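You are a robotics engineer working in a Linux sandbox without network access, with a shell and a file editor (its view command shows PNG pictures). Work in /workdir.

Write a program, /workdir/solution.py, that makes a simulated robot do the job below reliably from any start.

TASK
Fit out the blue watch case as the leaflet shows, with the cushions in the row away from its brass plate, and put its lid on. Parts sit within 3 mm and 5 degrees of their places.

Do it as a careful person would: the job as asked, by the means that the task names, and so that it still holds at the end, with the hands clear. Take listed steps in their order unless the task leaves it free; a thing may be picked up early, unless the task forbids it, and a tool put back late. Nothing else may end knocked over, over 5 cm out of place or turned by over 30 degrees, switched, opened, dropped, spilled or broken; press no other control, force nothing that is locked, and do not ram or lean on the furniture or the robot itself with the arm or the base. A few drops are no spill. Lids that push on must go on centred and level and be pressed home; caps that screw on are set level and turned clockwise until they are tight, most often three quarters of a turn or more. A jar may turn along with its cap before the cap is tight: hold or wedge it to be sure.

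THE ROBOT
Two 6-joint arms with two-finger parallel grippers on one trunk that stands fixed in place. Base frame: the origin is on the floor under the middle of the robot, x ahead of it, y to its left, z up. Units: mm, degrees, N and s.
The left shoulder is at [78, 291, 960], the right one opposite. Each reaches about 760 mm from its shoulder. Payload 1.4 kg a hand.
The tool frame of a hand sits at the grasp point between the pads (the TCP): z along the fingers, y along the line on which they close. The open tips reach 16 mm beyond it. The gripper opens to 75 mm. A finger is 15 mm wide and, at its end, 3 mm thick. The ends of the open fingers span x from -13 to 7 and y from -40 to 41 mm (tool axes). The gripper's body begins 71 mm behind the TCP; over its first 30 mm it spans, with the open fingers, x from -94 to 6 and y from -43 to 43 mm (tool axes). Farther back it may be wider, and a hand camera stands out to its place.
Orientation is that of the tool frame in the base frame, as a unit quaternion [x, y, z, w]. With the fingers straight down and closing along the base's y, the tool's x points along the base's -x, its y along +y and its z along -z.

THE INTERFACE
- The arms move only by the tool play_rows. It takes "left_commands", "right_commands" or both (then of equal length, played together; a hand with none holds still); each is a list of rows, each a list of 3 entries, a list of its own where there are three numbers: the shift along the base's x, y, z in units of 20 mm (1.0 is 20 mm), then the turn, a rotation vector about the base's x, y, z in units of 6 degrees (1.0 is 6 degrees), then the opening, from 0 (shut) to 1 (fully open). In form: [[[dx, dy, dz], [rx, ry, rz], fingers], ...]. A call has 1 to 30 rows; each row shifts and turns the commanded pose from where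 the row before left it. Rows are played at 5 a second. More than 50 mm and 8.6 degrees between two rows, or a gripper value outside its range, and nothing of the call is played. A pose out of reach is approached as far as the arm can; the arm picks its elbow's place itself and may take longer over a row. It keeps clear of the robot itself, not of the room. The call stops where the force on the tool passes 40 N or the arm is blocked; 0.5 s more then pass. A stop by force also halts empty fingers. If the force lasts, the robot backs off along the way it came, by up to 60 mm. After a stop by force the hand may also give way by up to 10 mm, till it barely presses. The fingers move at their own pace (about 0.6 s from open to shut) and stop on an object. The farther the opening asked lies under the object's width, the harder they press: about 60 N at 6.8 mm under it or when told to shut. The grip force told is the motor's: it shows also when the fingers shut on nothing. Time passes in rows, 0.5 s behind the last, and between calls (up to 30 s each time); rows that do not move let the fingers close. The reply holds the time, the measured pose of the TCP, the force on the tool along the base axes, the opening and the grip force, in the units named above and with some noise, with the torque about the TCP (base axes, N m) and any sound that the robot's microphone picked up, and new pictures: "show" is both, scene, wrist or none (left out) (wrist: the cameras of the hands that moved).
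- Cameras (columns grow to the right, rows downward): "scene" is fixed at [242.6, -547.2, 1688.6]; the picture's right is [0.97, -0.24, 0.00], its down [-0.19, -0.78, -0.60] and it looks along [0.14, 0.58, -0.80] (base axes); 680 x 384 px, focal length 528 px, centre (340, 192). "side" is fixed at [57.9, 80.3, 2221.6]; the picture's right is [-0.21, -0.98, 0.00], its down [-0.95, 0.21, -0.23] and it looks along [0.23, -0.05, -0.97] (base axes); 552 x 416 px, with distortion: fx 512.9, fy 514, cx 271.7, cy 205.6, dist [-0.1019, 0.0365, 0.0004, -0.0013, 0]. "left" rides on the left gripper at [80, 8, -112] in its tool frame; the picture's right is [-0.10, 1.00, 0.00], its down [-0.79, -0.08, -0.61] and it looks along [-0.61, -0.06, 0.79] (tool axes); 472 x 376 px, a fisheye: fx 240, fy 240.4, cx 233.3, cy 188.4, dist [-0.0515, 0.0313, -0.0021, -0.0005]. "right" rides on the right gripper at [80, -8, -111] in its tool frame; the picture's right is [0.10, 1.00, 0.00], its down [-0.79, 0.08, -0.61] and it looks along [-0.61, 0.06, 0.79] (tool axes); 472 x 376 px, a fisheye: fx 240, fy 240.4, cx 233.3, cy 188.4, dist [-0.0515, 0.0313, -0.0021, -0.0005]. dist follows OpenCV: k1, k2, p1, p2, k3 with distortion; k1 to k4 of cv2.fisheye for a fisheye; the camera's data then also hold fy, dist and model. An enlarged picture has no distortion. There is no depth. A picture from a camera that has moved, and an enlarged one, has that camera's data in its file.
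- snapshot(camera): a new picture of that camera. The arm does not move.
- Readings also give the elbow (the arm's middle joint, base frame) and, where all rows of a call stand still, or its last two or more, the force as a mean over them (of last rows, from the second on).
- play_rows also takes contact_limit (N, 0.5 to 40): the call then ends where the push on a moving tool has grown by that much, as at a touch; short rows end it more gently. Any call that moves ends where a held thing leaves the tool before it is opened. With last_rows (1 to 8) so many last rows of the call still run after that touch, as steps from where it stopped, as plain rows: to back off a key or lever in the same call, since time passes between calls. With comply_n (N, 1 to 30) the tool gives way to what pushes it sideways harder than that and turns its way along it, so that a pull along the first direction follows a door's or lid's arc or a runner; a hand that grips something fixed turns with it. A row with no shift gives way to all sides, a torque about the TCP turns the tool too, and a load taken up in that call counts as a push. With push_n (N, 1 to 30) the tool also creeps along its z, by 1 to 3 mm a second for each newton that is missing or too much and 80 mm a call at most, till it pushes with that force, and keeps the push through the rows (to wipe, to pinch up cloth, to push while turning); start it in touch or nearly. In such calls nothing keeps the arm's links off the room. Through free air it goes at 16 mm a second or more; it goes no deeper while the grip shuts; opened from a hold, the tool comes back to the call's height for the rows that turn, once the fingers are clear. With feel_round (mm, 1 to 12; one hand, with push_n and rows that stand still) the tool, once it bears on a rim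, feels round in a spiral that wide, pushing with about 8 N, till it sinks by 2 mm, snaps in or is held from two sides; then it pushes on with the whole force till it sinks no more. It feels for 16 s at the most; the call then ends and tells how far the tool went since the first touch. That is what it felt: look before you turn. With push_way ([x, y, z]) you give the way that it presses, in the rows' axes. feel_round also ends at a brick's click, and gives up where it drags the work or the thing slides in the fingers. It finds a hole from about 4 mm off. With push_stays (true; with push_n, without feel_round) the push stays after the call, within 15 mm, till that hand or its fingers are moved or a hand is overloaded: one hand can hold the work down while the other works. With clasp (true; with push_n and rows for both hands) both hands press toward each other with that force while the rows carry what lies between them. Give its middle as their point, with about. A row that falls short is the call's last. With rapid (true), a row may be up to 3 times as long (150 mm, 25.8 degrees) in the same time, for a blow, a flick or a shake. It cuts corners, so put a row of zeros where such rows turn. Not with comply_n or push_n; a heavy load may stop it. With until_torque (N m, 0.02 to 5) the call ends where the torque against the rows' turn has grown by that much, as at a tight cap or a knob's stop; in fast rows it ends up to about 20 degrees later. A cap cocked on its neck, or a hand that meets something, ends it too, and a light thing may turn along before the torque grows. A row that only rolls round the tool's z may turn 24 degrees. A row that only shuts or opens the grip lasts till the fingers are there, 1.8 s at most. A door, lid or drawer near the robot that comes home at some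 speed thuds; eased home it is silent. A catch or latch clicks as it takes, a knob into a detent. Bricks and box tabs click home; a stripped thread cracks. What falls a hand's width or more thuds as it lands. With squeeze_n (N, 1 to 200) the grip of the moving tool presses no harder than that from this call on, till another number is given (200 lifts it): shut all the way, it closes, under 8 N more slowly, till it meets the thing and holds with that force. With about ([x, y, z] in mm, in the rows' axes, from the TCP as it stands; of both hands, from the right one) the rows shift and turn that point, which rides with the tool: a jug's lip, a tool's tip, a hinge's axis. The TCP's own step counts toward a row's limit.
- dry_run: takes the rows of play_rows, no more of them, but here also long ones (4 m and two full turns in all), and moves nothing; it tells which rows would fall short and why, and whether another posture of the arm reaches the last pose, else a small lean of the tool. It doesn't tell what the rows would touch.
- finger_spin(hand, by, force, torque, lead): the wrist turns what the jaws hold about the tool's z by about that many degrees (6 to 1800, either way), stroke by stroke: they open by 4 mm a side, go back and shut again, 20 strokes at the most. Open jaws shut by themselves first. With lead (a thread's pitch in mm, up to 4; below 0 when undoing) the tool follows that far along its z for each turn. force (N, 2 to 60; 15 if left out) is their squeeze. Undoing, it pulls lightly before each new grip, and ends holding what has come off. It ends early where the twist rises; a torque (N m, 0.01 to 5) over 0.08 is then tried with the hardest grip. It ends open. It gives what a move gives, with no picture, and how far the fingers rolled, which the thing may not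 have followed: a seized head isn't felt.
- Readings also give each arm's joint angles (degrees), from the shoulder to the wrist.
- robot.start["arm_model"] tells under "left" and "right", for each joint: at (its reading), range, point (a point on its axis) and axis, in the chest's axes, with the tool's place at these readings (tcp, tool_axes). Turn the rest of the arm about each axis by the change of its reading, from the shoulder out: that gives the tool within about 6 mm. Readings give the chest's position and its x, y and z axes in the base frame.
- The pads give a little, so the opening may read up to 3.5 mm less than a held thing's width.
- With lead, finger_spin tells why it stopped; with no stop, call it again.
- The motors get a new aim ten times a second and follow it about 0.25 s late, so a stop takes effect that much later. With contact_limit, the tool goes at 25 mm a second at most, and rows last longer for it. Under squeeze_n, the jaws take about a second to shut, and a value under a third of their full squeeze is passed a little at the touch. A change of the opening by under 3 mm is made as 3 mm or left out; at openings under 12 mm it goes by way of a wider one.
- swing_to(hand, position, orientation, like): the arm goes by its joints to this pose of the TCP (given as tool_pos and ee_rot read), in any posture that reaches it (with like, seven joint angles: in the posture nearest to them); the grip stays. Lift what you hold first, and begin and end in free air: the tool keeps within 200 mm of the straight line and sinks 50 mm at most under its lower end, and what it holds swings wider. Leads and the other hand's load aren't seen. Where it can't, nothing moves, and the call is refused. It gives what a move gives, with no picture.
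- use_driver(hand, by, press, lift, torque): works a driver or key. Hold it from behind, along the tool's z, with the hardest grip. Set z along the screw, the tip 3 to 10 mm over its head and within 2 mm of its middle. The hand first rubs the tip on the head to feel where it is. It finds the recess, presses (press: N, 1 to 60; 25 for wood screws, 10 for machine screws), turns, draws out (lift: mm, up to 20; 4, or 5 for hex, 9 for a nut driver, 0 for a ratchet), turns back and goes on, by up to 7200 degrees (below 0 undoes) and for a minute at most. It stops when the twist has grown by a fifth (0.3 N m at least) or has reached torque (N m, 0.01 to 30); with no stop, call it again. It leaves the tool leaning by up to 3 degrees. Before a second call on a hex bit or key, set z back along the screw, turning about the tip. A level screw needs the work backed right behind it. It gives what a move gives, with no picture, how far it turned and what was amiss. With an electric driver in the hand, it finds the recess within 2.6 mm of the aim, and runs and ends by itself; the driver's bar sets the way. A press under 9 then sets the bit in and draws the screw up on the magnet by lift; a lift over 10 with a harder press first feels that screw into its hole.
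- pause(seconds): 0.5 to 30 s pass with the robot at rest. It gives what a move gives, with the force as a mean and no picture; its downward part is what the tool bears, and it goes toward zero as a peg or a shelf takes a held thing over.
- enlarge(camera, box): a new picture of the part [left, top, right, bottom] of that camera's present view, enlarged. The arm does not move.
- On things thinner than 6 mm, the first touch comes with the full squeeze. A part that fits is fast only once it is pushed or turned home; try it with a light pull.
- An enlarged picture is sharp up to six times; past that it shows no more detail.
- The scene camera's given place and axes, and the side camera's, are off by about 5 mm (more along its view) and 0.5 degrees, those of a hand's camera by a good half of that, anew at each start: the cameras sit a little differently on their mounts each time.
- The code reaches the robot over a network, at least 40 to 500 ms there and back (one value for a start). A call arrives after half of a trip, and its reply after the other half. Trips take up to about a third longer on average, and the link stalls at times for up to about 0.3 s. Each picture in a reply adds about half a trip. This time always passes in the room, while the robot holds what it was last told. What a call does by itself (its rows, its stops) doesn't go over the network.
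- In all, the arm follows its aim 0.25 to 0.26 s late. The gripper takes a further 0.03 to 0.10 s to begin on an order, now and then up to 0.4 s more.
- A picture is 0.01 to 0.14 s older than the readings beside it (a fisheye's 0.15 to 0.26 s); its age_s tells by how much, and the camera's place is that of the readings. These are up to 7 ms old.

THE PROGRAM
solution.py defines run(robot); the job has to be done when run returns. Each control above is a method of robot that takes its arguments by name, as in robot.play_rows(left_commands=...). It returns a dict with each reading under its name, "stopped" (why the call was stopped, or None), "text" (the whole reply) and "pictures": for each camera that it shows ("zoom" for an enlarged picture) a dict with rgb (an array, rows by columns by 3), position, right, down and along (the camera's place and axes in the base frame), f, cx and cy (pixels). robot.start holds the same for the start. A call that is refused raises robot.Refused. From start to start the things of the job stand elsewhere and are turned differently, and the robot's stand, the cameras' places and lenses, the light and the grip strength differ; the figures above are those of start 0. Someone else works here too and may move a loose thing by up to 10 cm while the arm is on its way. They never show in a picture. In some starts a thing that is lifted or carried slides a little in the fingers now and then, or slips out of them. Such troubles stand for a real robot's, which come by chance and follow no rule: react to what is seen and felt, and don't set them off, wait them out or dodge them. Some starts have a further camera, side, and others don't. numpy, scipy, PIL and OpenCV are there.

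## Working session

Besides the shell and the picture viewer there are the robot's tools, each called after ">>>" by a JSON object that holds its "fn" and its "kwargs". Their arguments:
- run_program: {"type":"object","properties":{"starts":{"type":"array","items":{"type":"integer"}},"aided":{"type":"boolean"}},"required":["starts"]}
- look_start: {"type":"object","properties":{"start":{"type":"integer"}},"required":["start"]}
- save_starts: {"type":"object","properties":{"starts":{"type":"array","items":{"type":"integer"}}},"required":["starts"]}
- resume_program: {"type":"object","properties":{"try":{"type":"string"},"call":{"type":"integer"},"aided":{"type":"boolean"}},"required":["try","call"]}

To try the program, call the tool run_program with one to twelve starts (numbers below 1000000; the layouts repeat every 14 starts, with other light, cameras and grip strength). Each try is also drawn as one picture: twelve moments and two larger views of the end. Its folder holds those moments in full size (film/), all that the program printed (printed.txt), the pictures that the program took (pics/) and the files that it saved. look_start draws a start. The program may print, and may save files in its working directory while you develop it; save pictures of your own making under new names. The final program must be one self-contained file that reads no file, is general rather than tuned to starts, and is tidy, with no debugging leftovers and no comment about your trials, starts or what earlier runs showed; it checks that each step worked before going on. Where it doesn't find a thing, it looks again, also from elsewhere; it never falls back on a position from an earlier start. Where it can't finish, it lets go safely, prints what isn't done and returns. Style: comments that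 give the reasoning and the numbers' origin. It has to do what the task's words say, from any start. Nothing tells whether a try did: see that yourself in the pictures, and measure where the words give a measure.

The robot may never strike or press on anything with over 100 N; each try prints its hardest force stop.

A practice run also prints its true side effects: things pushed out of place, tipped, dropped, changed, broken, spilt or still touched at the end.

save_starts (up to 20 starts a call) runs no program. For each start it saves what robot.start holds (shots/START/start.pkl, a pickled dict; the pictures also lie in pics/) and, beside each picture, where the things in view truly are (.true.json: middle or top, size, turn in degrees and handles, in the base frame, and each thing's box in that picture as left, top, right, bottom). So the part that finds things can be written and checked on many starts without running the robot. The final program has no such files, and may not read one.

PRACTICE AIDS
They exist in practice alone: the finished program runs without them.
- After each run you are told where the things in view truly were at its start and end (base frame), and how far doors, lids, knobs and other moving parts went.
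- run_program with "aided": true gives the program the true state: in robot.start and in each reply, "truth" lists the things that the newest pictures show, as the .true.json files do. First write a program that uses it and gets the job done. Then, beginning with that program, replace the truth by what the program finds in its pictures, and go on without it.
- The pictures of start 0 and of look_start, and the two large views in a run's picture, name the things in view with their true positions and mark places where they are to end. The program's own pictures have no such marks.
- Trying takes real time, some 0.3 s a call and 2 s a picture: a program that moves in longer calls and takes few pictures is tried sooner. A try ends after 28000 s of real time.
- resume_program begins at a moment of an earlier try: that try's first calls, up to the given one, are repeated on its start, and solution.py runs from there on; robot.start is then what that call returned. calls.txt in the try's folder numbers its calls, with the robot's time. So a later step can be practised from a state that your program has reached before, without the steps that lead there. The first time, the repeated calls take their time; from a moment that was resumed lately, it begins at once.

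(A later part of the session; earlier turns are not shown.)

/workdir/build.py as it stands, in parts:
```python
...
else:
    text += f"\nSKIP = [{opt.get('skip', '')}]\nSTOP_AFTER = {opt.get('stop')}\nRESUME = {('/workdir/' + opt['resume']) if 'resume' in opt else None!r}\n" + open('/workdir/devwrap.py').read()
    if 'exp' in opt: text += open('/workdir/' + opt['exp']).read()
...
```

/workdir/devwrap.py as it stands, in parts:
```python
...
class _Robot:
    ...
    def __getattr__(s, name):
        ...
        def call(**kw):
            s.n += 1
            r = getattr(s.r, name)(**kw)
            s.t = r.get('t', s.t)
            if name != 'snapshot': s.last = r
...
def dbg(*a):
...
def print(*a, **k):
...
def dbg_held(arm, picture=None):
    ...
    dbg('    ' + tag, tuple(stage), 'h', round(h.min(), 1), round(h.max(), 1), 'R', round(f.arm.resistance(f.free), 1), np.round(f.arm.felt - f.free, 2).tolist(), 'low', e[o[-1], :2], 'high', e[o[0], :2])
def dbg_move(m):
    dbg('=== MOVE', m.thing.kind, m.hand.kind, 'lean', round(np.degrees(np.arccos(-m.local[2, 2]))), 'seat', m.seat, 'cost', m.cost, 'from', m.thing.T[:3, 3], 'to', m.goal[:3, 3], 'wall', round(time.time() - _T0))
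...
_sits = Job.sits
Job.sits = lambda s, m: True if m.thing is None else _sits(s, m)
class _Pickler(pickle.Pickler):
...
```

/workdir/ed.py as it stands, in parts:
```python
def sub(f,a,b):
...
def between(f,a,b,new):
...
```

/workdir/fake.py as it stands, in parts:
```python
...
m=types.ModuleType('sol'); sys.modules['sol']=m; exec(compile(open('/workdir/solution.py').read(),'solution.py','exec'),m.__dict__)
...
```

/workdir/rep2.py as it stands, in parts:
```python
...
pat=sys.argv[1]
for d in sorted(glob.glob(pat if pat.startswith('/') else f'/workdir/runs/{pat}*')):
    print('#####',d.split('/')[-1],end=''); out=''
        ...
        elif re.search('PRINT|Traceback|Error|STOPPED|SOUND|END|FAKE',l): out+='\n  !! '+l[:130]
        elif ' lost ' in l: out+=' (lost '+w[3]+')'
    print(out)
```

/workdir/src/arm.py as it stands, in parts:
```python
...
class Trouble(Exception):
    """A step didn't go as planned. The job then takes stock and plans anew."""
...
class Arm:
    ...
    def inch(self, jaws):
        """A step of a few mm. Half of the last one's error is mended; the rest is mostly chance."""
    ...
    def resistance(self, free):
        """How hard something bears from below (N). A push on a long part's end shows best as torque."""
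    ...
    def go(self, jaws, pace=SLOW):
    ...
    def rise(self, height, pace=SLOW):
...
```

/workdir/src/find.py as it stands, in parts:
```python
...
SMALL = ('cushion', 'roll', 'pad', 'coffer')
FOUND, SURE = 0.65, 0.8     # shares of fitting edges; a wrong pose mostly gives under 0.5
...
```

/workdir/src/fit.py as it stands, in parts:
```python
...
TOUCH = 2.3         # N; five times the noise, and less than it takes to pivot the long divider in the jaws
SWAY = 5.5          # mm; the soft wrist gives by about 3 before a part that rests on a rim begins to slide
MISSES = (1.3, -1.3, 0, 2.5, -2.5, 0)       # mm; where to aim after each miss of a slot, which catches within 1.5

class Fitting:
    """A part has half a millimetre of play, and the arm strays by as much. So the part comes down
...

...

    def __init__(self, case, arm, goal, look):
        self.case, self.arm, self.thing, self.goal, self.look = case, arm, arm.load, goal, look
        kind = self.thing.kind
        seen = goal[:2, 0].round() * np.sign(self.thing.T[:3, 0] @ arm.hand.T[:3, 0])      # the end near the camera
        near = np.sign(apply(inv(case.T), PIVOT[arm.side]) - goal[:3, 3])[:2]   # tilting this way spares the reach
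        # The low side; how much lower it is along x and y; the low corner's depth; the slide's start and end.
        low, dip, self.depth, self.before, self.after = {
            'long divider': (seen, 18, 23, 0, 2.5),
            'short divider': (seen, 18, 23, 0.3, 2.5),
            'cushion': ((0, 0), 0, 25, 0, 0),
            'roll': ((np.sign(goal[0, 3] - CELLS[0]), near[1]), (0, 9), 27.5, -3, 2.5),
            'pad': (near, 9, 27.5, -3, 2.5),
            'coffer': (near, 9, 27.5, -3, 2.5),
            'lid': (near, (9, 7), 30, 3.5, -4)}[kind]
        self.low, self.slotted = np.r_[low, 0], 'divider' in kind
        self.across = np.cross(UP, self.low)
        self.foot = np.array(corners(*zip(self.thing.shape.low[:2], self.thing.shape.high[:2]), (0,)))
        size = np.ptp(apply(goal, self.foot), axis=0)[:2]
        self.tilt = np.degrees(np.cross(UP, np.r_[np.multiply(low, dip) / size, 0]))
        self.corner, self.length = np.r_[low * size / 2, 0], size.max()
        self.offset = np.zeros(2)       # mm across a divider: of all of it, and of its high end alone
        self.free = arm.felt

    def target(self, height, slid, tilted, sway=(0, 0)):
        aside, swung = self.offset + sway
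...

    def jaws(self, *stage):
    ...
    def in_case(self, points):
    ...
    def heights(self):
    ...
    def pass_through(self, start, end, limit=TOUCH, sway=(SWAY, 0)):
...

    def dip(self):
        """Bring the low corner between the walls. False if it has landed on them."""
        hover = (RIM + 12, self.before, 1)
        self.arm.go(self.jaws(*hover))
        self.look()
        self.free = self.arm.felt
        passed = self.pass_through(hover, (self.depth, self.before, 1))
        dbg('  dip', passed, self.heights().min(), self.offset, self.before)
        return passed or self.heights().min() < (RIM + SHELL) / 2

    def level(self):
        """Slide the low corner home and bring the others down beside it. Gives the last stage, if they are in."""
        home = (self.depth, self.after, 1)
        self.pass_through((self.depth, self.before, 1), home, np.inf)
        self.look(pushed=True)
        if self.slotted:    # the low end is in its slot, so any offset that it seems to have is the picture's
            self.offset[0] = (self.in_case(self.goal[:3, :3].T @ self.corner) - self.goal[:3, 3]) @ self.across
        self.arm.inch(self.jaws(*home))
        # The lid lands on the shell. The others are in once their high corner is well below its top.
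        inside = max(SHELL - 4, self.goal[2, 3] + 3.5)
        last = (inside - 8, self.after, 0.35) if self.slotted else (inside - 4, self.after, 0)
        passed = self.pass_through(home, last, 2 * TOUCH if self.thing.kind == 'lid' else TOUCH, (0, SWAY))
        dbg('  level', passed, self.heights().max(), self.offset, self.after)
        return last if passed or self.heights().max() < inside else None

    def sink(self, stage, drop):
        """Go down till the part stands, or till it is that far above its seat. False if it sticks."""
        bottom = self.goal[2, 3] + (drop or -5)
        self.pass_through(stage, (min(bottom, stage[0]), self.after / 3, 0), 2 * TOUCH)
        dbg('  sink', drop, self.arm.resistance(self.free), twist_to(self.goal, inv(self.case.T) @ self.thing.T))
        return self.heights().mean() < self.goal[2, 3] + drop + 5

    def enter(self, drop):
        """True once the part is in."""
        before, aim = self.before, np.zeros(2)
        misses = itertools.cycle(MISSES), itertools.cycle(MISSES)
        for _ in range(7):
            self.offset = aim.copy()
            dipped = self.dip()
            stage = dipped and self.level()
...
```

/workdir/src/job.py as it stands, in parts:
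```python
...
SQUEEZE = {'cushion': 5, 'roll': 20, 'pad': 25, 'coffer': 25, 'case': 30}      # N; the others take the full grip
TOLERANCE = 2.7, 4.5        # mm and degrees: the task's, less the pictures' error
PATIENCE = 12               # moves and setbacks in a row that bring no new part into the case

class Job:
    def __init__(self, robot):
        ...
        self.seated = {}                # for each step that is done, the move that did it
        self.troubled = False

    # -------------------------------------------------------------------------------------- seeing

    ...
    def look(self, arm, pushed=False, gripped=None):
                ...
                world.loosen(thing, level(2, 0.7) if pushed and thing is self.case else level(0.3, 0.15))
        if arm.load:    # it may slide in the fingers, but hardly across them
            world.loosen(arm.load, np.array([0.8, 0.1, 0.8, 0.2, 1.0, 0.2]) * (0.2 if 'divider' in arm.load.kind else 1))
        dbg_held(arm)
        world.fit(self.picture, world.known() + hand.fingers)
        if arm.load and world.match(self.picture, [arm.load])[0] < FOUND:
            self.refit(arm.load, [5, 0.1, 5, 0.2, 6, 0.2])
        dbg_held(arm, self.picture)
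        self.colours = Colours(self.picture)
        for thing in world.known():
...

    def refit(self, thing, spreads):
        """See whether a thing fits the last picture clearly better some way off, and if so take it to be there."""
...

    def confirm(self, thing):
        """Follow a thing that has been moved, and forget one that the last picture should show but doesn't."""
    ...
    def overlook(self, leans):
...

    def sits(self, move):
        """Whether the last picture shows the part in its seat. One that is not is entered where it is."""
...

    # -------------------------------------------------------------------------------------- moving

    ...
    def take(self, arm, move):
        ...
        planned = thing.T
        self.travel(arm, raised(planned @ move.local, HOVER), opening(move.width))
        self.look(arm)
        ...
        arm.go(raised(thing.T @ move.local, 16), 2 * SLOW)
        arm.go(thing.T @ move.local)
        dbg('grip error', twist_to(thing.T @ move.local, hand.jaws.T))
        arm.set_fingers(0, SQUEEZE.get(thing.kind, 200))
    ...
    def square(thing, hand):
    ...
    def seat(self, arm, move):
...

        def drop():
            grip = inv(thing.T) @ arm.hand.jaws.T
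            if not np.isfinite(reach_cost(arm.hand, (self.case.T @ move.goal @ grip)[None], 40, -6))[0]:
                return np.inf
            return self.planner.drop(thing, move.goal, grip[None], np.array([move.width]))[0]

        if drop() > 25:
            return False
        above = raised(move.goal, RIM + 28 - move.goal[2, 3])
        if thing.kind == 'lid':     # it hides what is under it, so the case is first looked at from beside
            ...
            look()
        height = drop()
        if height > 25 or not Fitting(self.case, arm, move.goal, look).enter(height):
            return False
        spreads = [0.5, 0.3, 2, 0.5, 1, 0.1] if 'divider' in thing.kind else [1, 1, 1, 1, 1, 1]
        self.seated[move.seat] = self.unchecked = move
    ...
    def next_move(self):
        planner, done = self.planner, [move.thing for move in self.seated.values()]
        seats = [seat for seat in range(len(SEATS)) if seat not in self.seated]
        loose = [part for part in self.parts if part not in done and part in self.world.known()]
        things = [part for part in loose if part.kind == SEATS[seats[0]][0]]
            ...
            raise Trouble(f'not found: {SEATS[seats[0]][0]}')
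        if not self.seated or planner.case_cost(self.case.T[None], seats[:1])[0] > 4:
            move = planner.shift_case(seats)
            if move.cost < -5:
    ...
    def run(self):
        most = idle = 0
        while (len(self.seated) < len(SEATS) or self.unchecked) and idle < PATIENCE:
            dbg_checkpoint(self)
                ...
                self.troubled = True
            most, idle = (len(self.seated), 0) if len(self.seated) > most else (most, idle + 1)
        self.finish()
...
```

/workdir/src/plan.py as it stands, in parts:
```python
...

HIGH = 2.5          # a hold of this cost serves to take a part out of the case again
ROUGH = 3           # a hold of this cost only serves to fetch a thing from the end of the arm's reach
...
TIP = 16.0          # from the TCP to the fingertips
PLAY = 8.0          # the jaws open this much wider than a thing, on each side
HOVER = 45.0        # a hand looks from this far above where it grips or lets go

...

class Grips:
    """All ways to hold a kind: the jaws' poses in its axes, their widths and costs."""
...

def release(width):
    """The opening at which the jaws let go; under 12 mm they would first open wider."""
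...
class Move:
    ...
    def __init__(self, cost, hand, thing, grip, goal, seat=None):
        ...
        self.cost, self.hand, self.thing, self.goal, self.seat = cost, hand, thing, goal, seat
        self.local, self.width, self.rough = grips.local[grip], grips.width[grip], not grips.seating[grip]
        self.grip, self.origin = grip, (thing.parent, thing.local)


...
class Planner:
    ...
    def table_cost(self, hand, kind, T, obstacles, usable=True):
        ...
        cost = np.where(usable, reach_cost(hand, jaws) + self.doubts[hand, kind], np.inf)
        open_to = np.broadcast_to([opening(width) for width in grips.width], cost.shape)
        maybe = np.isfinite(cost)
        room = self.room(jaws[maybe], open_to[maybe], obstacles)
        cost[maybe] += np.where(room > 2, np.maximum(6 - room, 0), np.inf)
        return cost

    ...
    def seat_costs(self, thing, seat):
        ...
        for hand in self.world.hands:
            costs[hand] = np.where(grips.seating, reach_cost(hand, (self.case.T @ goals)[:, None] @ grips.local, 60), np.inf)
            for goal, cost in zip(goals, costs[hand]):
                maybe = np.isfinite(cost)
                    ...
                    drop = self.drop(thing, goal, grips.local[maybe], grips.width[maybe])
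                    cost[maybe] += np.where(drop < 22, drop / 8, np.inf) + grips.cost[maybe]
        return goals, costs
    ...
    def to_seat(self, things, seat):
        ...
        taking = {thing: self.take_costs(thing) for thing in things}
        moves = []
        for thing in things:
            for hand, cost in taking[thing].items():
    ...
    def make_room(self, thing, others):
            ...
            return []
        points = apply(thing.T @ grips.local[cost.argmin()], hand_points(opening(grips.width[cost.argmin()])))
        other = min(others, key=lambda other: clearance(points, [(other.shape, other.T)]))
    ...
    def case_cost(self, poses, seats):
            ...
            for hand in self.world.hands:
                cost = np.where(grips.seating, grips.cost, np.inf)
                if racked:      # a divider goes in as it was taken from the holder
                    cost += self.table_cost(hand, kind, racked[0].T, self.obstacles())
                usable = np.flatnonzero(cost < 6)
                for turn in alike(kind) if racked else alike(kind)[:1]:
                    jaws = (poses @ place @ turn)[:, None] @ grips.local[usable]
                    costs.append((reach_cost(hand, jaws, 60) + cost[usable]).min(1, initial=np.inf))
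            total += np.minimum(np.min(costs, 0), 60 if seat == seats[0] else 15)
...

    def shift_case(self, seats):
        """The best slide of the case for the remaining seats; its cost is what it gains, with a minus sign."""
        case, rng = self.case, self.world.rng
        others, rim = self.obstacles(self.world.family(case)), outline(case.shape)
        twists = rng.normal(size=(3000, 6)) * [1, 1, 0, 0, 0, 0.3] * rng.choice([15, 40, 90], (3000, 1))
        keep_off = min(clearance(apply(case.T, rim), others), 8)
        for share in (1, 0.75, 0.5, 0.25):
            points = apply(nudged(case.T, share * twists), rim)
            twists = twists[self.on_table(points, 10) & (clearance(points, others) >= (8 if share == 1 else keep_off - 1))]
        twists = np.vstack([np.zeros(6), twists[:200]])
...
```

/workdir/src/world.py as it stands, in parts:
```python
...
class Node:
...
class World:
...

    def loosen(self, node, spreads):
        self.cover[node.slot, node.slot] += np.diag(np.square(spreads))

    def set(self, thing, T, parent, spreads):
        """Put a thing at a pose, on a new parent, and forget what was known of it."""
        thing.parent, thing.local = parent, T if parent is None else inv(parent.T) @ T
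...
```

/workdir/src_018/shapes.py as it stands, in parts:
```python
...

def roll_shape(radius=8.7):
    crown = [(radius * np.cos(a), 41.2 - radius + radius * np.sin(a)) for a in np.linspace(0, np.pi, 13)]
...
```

```bash
cd /workdir; cp -r src src_019; cat > /tmp/e.py <<'EOF'
from ed import *
# ---- shapes
sub('src/shapes.py','def roll_shape(radius=8.7):','def roll_shape(radius=9.0):')
# ---- world: looseness along any twists
sub('src/world.py',"""    def loosen(self, node, spreads):
        self.cover[node.slot, node.slot] += np.diag(np.square(spreads))
""","""    def loosen(self, node, spreads):
        \"\"\"Make a node less sure: by one spread for each unknown, or along each of some twists.\"\"\"
        twists = np.diag(spreads) if np.ndim(spreads) == 1 else spreads
        self.cover[node.slot, node.slot] += twists.T @ twists
""")
# ---- plan
between('src/plan.py',"HIGH = 2.5 ","LEANS = ",'''# These come down tilted toward the dividers, which give way and are lower than the liner: mm on their 55.
DIPS = {'roll': (0, 9), 'pad': (-9, 9), 'coffer': (-9, 9)}

HIGH = 2.5          # a hold of this cost serves to take a part out of the case again
ROUGH = 3           # a hold of this cost only serves to fetch a thing from the end of the arm's reach
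# Where the fingertips go on each kind: x, y, z, the headings, the width between the pads, a cost. The
# jaws close across the heading and turn a thing square if that is askew. At heading 0 the camera
# is on the side of -x. Each hold also serves after the turns that leave the thing alike.
HOLDS = {
    'long divider': [(x, 0, z, (0,), 4, abs(x + 22) / 50) for x, z in
                     ((-90, 9), (-75, 9), (-45, 13.5), (-20, 9), (15, 9), (45, 13.5), (75, 9))],
    'short divider': [(x, 0, 13.5, (0,), 4, abs(x - 30) / 80) for x in (-42, -26, 30, 42)],
    'cushion': [(0, 0, 27, (90,), 44, 0), (0, 0, 27, (0,), 54.5, 0.5), (0, 0, 33, (90,), 44, HIGH),
                (0, 0, 36, (90,), 44, HIGH), (0, 0, 26, (68, 112), 54, ROUGH), (0, 0, 26, both(22), 60, ROUGH)],
    'roll': [(0, 0, 26, (90,), 18, 0), (0, 0, 26, (0,), 55, 0.5), (0, 0, 34, (0,), 55, HIGH),
             (0, 0, 25, (68, 112), 25, ROUGH)],
    'pad': [(0, 0, 27, (0,), 55, 0), (0, 0, 34, (0,), 55, HIGH)],
    'coffer': [(0, 0, 20, (0,), 55, 0)],
    'lid': [(x, 0, 42, (0,), 16, abs(x) / 10) for x in (-10, 0, 10)]
           + [(x, 0, 40, (-22, 0, 22), 22, ROUGH) for x in both(22)],
    'case': [(x, y, 20, (0,), 8.5, abs(x) / 90) for x in CELLS for y in both(62.2)]
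            + [(x, y, 20, (90,), 8.5, 1) for x in both(122.2) for y in both(30)],
}
''')
sub('src/plan.py',"PLAY = 8.0          # the jaws open this much wider than a thing, on each side\n","")
between('src/plan.py',"class Grips:","def release(width):",'''def entering(kind, goal):
    """A part's pose at its seat with the tilt at which it comes down, which takes more reach."""
    return nudged(goal, np.r_[0, 0, 0, np.degrees(np.cross(UP, np.r_[DIPS.get(kind, (0, 0)), 0]) / 55)])


class Grips:
    """All ways to hold a kind: the jaws' poses in its axes, their widths and costs."""

    def __init__(self, kind):
        rows = [(turn @ pose([x, y, z], hand_axes(heading, lean)) @ pose([0, 0, -TIP]), width, lean, cost)
                for x, y, z, headings, width, cost in HOLDS[kind]
                for turn in alike(kind) for heading in headings for lean in LEANS]
        self.local, self.width, lean, cost = map(np.array, zip(*rows))
        self.opening = np.minimum(self.width + np.where(cost == HIGH, 10, 16), 75.0)
        self.rough = cost == ROUGH
        self.cost = cost + ((lean - 12) / 22) ** 2      # a little lean shows both the thing and its place best
        self.seat_cost = np.where(self.rough, np.inf, self.cost)
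        if kind in SMALL:       # with much lean the camera looks along the cell's top, and can't judge how far off it is
            self.seat_cost += (np.maximum(lean - 22, 0) / 12) ** 2
        if kind in ('cushion', 'roll'):     # they have play along the case's x, so the jaws must centre them that way
            self.seat_cost[abs(self.local[:, 0, 1]) < 0.5] = np.inf


GRIPS = {kind: Grips(kind) for kind in HOLDS}


''')
sub('src/plan.py',"""        self.local, self.width, self.rough = grips.local[grip], grips.width[grip], not grips.seating[grip]
        self.grip, self.origin = grip, (thing.parent, thing.local)
""","""        self.local, self.width, self.opening = grips.local[grip], grips.width[grip], grips.opening[grip]
        self.rough, self.origin, self.attempts = grips.rough[grip], (thing.parent, thing.local), 0
""")
sub('src/plan.py',"np.broadcast_to([opening(width) for width in grips.width], cost.shape)","np.broadcast_to(grips.opening, cost.shape)")
sub('src/plan.py',"""        cost[maybe] += np.where(room > 2, np.maximum(6 - room, 0), np.inf)
""","""        cost[maybe] += np.where(room > 1.5, np.maximum(6 - room, 0), np.inf)
""")
sub('src/plan.py',"""            costs[hand] = np.where(grips.seating, reach_cost(hand, (self.case.T @ goals)[:, None] @ grips.local, 60), np.inf)
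""","""            jaws = (self.case.T @ entering(thing.kind, goals))[:, None] @ grips.local
            costs[hand] = reach_cost(hand, jaws, 55) + grips.seat_cost
""")
sub('src/plan.py',"np.where(drop < 22, drop / 8, np.inf) + grips.cost[maybe]","np.where(drop < DROP, drop / 8, np.inf)")
sub('src/plan.py',"HOVER = 45.0 ","DROP = 24.0         # a part let go this far above its seat is still 4 mm deep between the dividers\nHOVER = 45.0 ")
sub('src/plan.py',"hand_points(opening(grips.width[cost.argmin()]))","hand_points(grips.opening[cost.argmin()])")
sub('src/plan.py',"""                cost = np.where(grips.seating, grips.cost, np.inf)
                if racked:      # a divider goes in as it was taken from the holder
                    cost += self.table_cost""","""                cost = grips.seat_cost
                if racked:      # a divider goes in as it was taken from the holder
                    cost = cost + self.table_cost""")
sub('src/plan.py',"usable = np.flatnonzero(cost < 6)","usable = np.flatnonzero(cost < 12)")
sub('src/plan.py',"""                    jaws = (poses @ place @ turn)[:, None] @ grips.local[usable]
                    costs.append((reach_cost(hand, jaws, 60)""","""                    jaws = (poses @ entering(kind, place @ turn))[:, None] @ grips.local[usable]
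                    costs.append((reach_cost(hand, jaws, 55)""")
sub('src/plan.py',"""    def shift_case(self, seats):
        \"\"\"The best slide of the case for the remaining seats; its cost is what it gains, with a minus sign.\"\"\"
""","""    def case_room(self):
        return clearance(apply(self.case.T, outline(self.case.shape)), self.obstacles(self.world.family(self.case)))

    def shift_case(self, seats):
        \"\"\"The best slide of the case for the remaining seats; its cost is what it gains, with a minus sign.\"\"\"
""")
sub('src/plan.py',"keep_off = min(clearance(apply(case.T, rim), others), 8)","keep_off = min(self.case_room(), 8)")
sub('src/plan.py',"(8 if share == 1 else keep_off - 1)","(11 if share == 1 else keep_off - 1)")
sub('src/plan.py',"""        moves = []
        for index in np.argsort(cost)[:10]:""","""        cost[0] += 10 * (keep_off < 1)      # it touches something, and would push that along
        moves = []
        for index in np.argsort(cost)[:10]:""")
# ---- fit
between('src/fit.py',"SWAY = 5.5","class Fitting:",'''SWAY = 7.5          # mm; the soft wrist gives by about 5 before a part that rests on a rim begins to slide
AIMS = (0, 0, 1.3, -1.3, 0)     # mm beside a slot, for each attempt with one grip; its mouth catches within 1.5


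''')
between('src/fit.py',"    def __init__(self, case, arm, goal, look):","    def target(",'''    def __init__(self, case, arm, goal, look):
        self.case, self.arm, self.thing, self.goal, self.look = case, arm, arm.load, goal, look
        kind = self.thing.kind
        self.slotted = 'divider' in kind
        # The low side; how much lower it is along x and y; the low corner's depth; the slide's start and end.
        if self.slotted:    # the end near the camera goes first
            low = goal[:2, 0].round() * np.sign(self.thing.T[:3, 0] @ arm.hand.T[:3, 0])
            dips, self.depth, self.before, self.after = 18 * low, 23, 0, 2.5
        elif kind == 'lid':     # it goes round the liner, so the slide is reversed; this tilt spares the reach
            low = np.sign(apply(inv(case.T), PIVOT[arm.side]))[:2]
            dips, self.depth, self.before, self.after = (9, 7) * low, 30, 3.5, -4
        else:       # a cushion's round edges guide it in as it is; the outer rolls slide up to their walls
            dips, self.depth, self.before, self.after = np.array(DIPS.get(kind, (0, 0))), 27.5, -3, 2.5
            low = np.sign(dips + [goal[0, 3] - CELLS[0] if kind == 'roll' else 0, 0])
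        self.low, self.across = np.r_[low, 0], np.cross(UP, np.r_[low, 0])
        self.foot = np.array(corners(*zip(self.thing.shape.low[:2], self.thing.shape.high[:2]), (0,)))
        size = np.ptp(apply(goal, self.foot), axis=0)[:2]
        self.tilt = np.degrees(np.cross(UP, np.r_[dips / size, 0]))
        self.corner, self.length = np.r_[low * size / 2, 0], size.max()
        self.offset = np.zeros(2)       # mm across a divider: of all of it, and of its high end alone
        self.free = arm.felt

''')
between('src/fit.py',"    def dip(self):","    def sink(",'''    def dip(self):
        """Bring the low corner between the walls. False if it has landed on them."""
        # A divider overlaps the liner by only 2.8 mm, and a sinking arm drifts outward. So its end
        # is aimed farther over the liner, or it could come down inside it and beside the slot.
        outward = unit((self.thing.T[:3, 3] - PIVOT[self.arm.side]) * [1, 1, 0])
        over = self.before + self.slotted * (0.7 - self.case.T[:3, :3] @ self.low @ outward)
        hover, mouth, down = (RIM + 12, over, 1), (RIM - 3, over, 1), (self.depth, self.before, 1)
        self.arm.go(self.jaws(*hover))
        self.look()
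        self.free = self.arm.felt
        passed = self.pass_through(hover, mouth) and self.pass_through(mouth, down)
        inside = self.heights().min() < (RIM + SHELL) / 2
        if inside and not passed and self.slotted:      # it stands on the shell, and is drawn off that
            self.pass_through(down, (self.depth, self.before - 3, 1), np.inf)
        dbg('  dip', passed, self.heights().min(), self.offset, over)
        return passed or inside

    def level(self, drop):
        """Slide the low corner home and bring the others down beside it. Gives the last stage, if they are in."""
        home = (self.depth, self.after, 1)
        self.pass_through((self.depth, self.before, 1), home, np.inf)
        self.look(pushed=True)
        if self.slotted:    # the low end is in its slot, so any offset that it seems to have is the picture's
            self.offset[0] = (self.in_case(self.goal[:3, :3].T @ self.corner) - self.goal[:3, 3]) @ self.across
        self.arm.inch(self.jaws(*home))
        # A part is in once its high corner is well below what that could land on: for a divider
        # the shell, for the lid the liner, for the others a divider, whose top is at 33.7.
        if self.slotted:
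            inside, last = SHELL - 4, (SHELL - 12, self.after, 0.35)
        elif self.thing.kind == 'lid':
            inside, last = (RIM + SHELL) / 2, (SHELL - 0.5, self.after, 0)
        else:
            inside, last = 31, (max(self.depth, FLOOR + drop), self.after, 0)
        passed = self.pass_through(home, last, TOUCH if self.slotted else 2.5 * TOUCH, (0, SWAY))
        passed &= self.arm.resistance(self.free) < TOUCH
        dbg('  level', passed, self.heights().max(), self.offset, self.after)
        return last if passed or self.heights().max() < inside else None

''')
sub('src/fit.py',"""self.after / 3, 0), 2 * TOUCH)""","""self.after / 3, 0), (3 if self.slotted else 2) * TOUCH)""")
s=open('src/fit.py').read(); i=s.index("    def enter(self, drop):")
open('src/fit.py','w').write(s[:i]+'''    def enter(self, attempt, drop):
        """True once the part is in. If not, it is lifted clear again."""
        self.offset = np.array([AIMS[attempt], -AIMS[attempt - 1]], float) * self.slotted
        stage = self.dip() and self.level(drop)
        if stage and self.sink(stage, drop):
            return True
        self.arm.rise(RIM + 16 - self.heights().min())
        return False
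''')
# ---- job
sub('src/job.py',"TOLERANCE = 2.7, 4.5        # mm and degrees: the task's, less the pictures' error\n",
 "TOLERANCE = np.array([2.7] * 3 + [4.5] * 3)     # mm and degrees: the task's, less the pictures' error\n")
between('src/job.py',"        if arm.load:    # it may slide in the fingers","        dbg_held(arm, self.picture)",'''        if arm.load:
            world.loosen(arm.load, [0.15, 0.05, 0.15, 0.05, 0.15, 0.05])
        dbg_held(arm)
        world.fit(self.picture, world.known() + hand.fingers)
        if arm.load:    # now and then it slides down in the fingers by some mm
            down = np.r_[-hand.T[2, :3] * [1, 0, 1], 0, 0, 0]
            self.refit(arm.load, np.vstack([6 * down, np.diag([0.4, 0.1, 0.4, 0.1, 0.7, 0.1])]), 0.5)
''')
between('src/job.py',"    def refit(self, thing, spreads):","    def confirm(",'''    def refit(self, thing, spreads, least=FOUND):
        """See whether clearly more of a thing's edges fit the last picture some way off; if so it is there."""
        world, family = self.world, self.world.family(thing)
        before, (share, count) = world.save(), world.match(self.picture, family)
        world.loosen(thing, spreads)
        world.fit(self.picture, family)
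        new_share, new_count = world.match(self.picture, family)
        better = new_share > least and new_share * new_count > (share + 0.12) * count + 2
        dbg_refit(thing, better, share, count, new_share, new_count, before[1][world.nodes.index(thing)]['local'])
        if not better:
            world.restore(before)
        return better

''')
between('src/job.py',"    def sits(self, move):","    # -------------------------------------------------------------------------------------- moving",'''    def sits(self, move, strict=False):
        """Whether the last picture shows the part in its seat. One that is not is entered where it is."""
        thing = move.thing
        if thing not in self.world.known():
            raise Trouble('the case has been moved')
        share, count = self.world.match(self.picture, [thing])
        if count > 15 and share < FOUND:
            self.refit(thing, [3, 3, 8, 4, 4, 3] if thing.kind in SMALL else [1, 1, 6, 1.5, 1.5, 0.5])
        off = twist_to(move.goal, thing.local)
        dbg('  seated', thing.kind, off, share, count)
        return (abs(off) < TOLERANCE).all() and not (strict and thing.kind == 'cushion' and abs(off[0]) > 2)

    def check(self):
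        """A part that seems to sit badly gets a second look. So does the lid, and before it the cushions,
        which have room to be pushed aside. A divider that has reached the floor must be in its slots."""
        last = self.unchecked
        kind = last.thing.kind
        moves = [last] if kind == 'lid' or kind in SMALL and not self.sits(last, True) else []
        if len(self.seated) == len(SEATS) - 1:
            moves += [move for move in self.seated.values() if move.thing.kind == 'cushion' and move not in moves]
        for move in moves:
            self.world.loosen(move.thing, [1.5, 0.5, 0.5, 0.5, 0.5, 1])
        if moves:
            self.overlook((30, 40, 50) if kind == 'lid' else (10, 20, 30, 40))
        for move in moves:
            self.unsure.discard(move.seat)
            if self.sits(move, move is last):
                continue
            if self.redone.count(move.seat) < 2 and np.isfinite(self.planner.to_seat([move.thing], move.seat).cost):
                print(f'The {move.thing.kind} sits badly, and is taken out again.')
                self.redone.append(self.seated.pop(move.seat).seat)
            elif not self.sits(move):
                self.unsure.add(move.seat)
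        self.unchecked = None

''')
sub('src/job.py',"""        self.troubled = False

    # -------------------------------------------------------------------------------------- seeing""","""        self.redone, self.unsure = [], set()    # steps that were undone, and those whose part still sits badly
        self.troubled, self.idle = False, 0

    # -------------------------------------------------------------------------------------- seeing""")
s=open('src/job.py').read().replace('opening(move.width)','move.opening'); open('src/job.py','w').write(s)
sub('src/job.py',"""        arm.go(thing.T @ move.local)
""","""        arm.go(raised(thing.T @ move.local, 1.5))       # the hand sinks by about this much as the jaws bite
""")
between('src/job.py',"        def drop():","        above = ",'''        def drop():
            grip = inv(thing.T) @ arm.hand.jaws.T
            if np.isinf(reach_cost(arm.hand, (self.case.T @ entering(thing.kind, move.goal) @ grip)[None], 40, -6))[0]:
                return np.inf
            return self.planner.drop(thing, move.goal, grip[None], np.array([move.width]))[0]

        if drop() > DROP + 1:
            return False
''')
between('src/job.py',"        height = drop()\n","        spreads = [0.5",'''        while move.attempts < len(AIMS) and drop() <= DROP + 1:
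            move.attempts += 1
            if Fitting(self.case, arm, move.goal, look).enter(move.attempts - 1, drop):
                break
        else:
            return False
''')
sub('src/fit.py',"""        stage = self.dip() and self.level(drop)
        if stage and self.sink(stage, drop):
""","""        stage = self.dip() and self.level(drop)
        if stage and self.sink(stage, min(drop(), DROP + 1)):
""")
sub('src/fit.py',"FLOOR + drop), self.after, 0)","FLOOR + min(drop(), DROP)), self.after, 0)")
sub('src/fit.py','''        """True once the part is in. If not, it is lifted clear again."""''','''        """True once the part is in; if not, it is lifted clear again. drop() tells how high the fingers must stay."""''')
sub('src/job.py',"""        if not self.seated or planner.case_cost(self.case.T[None], seats[:1])[0] > 4:
""","""        pressed = self.idle > 1 and planner.case_room() < 1     # failed attempts drag the case along
        if not self.seated or pressed or planner.case_cost(self.case.T[None], seats[:1])[0] > 4:
""")
sub('src/job.py',"        most = idle = 0\n","        most = 0\n")
sub('src/job.py',"and idle < PATIENCE","and self.idle < PATIENCE")
sub('src/job.py',"most, idle = (len(self.seated), 0) if len(self.seated) > most else (most, idle + 1)","most, self.idle = (len(self.seated), 0) if len(self.seated) > most else (most, self.idle + 1)")
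sub('src/job.py',"if seat not in self.seated]\n        print(","if seat not in self.seated or seat in self.unsure]\n        print(")
sub('src/job.py',"pressed = self.idle > 1 and","pressed = self.idle and")
# ---- dev
sub('devwrap.py',"def dbg_move(m):","""def dbg_refit(thing, better, share, count, new_share, new_count, old):
    if better or thing.parent is None or not isinstance(thing.parent, Hand): dbg('refit', 'TAKEN' if better else 'no', thing.kind, thing.sightings, (share, count), (new_share, new_count), twist_to(old, thing.local))
def dbg_move(m):""")
sub('devwrap.py',"            s.n += 1\n","            s.n += 1\n            if s.n > 1100: dbg('PRINT too many calls'); raise SystemExit\n")
sub('devwrap.py',"lambda s, m: True if m.thing is None else _sits(s, m)","lambda s, m, *a: True if m.thing is None else _sits(s, m, *a)")
sub('rep2.py',"        elif ' lost ' in l:","        elif 'TAKEN' in l: out+=' (refit '+w[4]+' '+l[l.rindex('['):]+')'\n        elif ' lost ' in l:")
sub('rep2.py',"for d in sorted(glob.glob(pat if pat.startswith('/') else f'/workdir/runs/{pat}*')):","for d in sorted(glob.glob(pat if pat.startswith('/') else f'/workdir/runs/{pat}'+('' if 'start' in pat else '*'))):")
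EOF
PYTHONPATH=/workdir python3 /tmp/e.py && python3 build.py dev && (python3 fake.py 11 slide=14 > /tmp/f11.txt 2>&1 &  python3 fake.py 6 slide=14 > /tmp/f3.txt 2>&1; wait); python3 rep2.py '/tmp/fake11' | cut -c1-150; python3 rep2.py /tmp/fake6| cut -c1-150; tail -3 /tmp/f11.txt /tmp/f3.txt
```

```text
1881 lines
##### fake11 (lost cushion)
17 case r L28 sNone c-58.49
30 case r L35 sNone c-12.11
43 long r L35 s0 c2.17 d+23 l+23 drop0 R4 z-5.
88 short l L42 s1 c5.53 d+23 l+23 drop0 R4 z-5.
134 short l L35 s2 c5.15 d+23 l+23 drop0 R4 z-5.
179 short l L35 s3 c4.82 d+23 l+23 drop0 R4 z-5.
224 cushion r L10 sNone c14.78
243 cushion l L54 s4 c12.77 d+28 l+28 drop8 R0 z8. S[-0.3 0.2 -0.1 0 -0.2 1.2] 1.0
278 cushion r L10 sNone c12.28
297 cushion l L48 s5 c10.02 d+28 l+28 drop5 R0 z5. S[0 0.6 0 0.1 0 -0.3] 1.0
333 cushion r L28 sNone c11.01
352 case r L20 sNone c-13.44
365 case r L28 sNone c-7.52
378 cushion l L42 s6 c8.88 (refit cushion [1.1 -0. 3.2 -0. 4.7 -0.]) d+28 l+28 drop3 R0 z3. S[-0.1 0.7 0.1 -0.2 -0.1 0.] 1.0
414 cushion r L42 sNone c5.04
433 cushion r L28 s7 c1.68 d+28 l+28 drop4 R0 z4. S[0 0.3 0.2 0 0 0.1] 0.98
468 case r L28 sNone c-6.3
481 case r L20 sNone c-19.76
494 roll r L28 s8 c1.78 d+28 l+28 drop6 R0 z6. S[-0.5 0.5 0.3 0.1 -0.2 -0.1] 0.97
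534 roll r L20 s9 c0.78 d+28 l+28 drop5 R0 z5. S[0.8 0.2 0.4 -0.1 0.5 -0.1] 0.98
575 roll r L28 s10 c3.03 d+28 l+28 drop17 R0 z17. S[0.2 0.4 0.4 0.1 0 -0.] 0.97
611 pad r L20 s11 c2.12 d+28 l+28 drop14 R0 z14. S[-0.7 0.3 0.4 -0.1 -0.2 -0.1] 0.94
652 coffer r L10 s12 c1.51 d+28 l+28 drop12 R0 z12. S[-0.5 0.2 0.5 -0.5 -0.5 -0.] 0.88 S[-0.5 0.2 0 0.1 0 1.3] 0.95 S[0.1 0.4 -0.2 0 -0.2 0.1] 0.96 S[
697 lid l L60 sNone c9.54
716 lid r L10 s13 c0.01 d+30 l+28 drop0 R4 z-5. S[-0.8 1.1 0.4 -0.1 -0.1 -0.1] 0.98
  !! 762 966.1 PRINT The case is fitted out and its lid is on.
  !! 762 966.1 END wall 289
##### fake6 (lost case)
19 long l L20 s0 c0.21 d+23 l+23 drop0 R4 z-5.
65 short l L28 s1 c0.53 d+23 l+23 drop0 R4 z-5.
110 short l L28 s2 c0.53 d+23 l+23 drop0 R4 z-5.
155 short l L35 s3 c1.09 d+23 l+23 drop0 R4 z-5.
200 cushion r L20 sNone c3.33
219 cushion l L20 s4 c0.96 d+28 l+28 drop5 R0 z5. S[0.1 0.5 -0.1 0.1 0 -0.2] 1.0
255 cushion r L28 sNone c3.73
274 cushion l L20 s5 c0.83 d+28 l+27 drop3 R0 z3. S[0 0.2 -0.2 0 0.2 -0.6] 0.9
310 cushion r L35 sNone c5.01
329 cushion l L28 s6 c1.4 d+28 l+28 drop3 R0 z3. S[0 0.5 -0.1 0 0 0.1] 0.99
365 cushion r L35 sNone c6.44
384 cushion l L35 s7 c3.35 d+28 l+28 drop6 R0 z6. S[0.2 0.1 -0.1 -0.1 -0.3 0.3] 0.97
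419 roll l L20 s8 c1.01 d+28 l+28 drop5 R0 z5. S[-0.6 0.2 0.2 -0.2 -0.4 0.1] 0.98
460 roll l L28 s9 c1.56 (refit roll [1.6 -0. 3.6 -0. 3.9 -0.1]) d+28 l+28 drop0 R4 z-5. S[0.6 0.3 0.1 -0.1 0.3 -0.1] 1.0
504 roll r L10 sNone c4.62
523 roll l L20 s10 c2.26 d+28 l+28 drop17 R0 z17. S[-0.2 0.4 0.4 0 -0.1 0.3] 0.93
560 pad r L10 sNone c4.11
579 pad l L20 s11 c1.9 d+28 l+28 drop7 R0 z7. S[-0.2 0.8 -0.6 0 -0.1 0.1] 1.0
623 coffer l L28 s12 c2.53 d+28 l+28 drop13 R0 z13. S[-0.5 0 0.4 -0.4 -0.3 0.2] 0.91 S[0 0.3 -0.1 -0.1 0 0.3] 0.99 S[-0.1 0.3 -0.1 0 0.1 -0.1] 0.97 S[
667 lid l L35 s13 c1.09 d+30 l+29 drop0 R4 z-5. S[1.3 1.1 0.2 0.1 0 -0.] 0.97
  !! 712 930.6 PRINT The case is fitted out and its lid is on.
  !! 712 930.6 END wall 280tail: option used in invalid context -- 3
```

```bash
cd /workdir; ls; wc -l src/*.py solution.py; ls runs | tail -20
```

```text
ba.py
ba4.pkl
ba4b.pkl
base0.py
build.py
col.pkl
devwrap.py
dv.py
ed.py
exp1.py
exp2.py
exp3.py
fake.py
held.py
inhand.py
jq.py
kin_old.py
lg.py
pics
rep.py
rep2.py
replay.py
runs
shapes_param.py
shots
solution.py
src
src_012
src_015
src_018
src_019
start0
t0.py
t1.py
t10.py
t11.py
t12.py
t13.py
t14.py
t15.py
t16.py
t17.py
t18.py
t19.py
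t2.py
t20.py
t21.py
t22.py
t23.py
t24.py
t3.py
t4.py
t5.py
t6.py
t7.py
t8.py
t9.py
ut.py
v
views4.pkl
vis_old.py
   142 src/arm.py
   151 src/find.py
   124 src/fit.py
    76 src/geo.py
   397 src/job.py
    35 src/kin.py
   293 src/plan.py
   148 src/shapes.py
   190 src/vis.py
   218 src/world.py
  1880 solution.py
  3654 total
014_start5
014_start9
015_start2
015_start4
015_start5
015_start9
016_start0
016_start4
017_start2
017_start4
017_start5
017_start9
018_start1
018_start11
018_start3
018_start6
019_start1
019_start11
019_start3
019_start6
```

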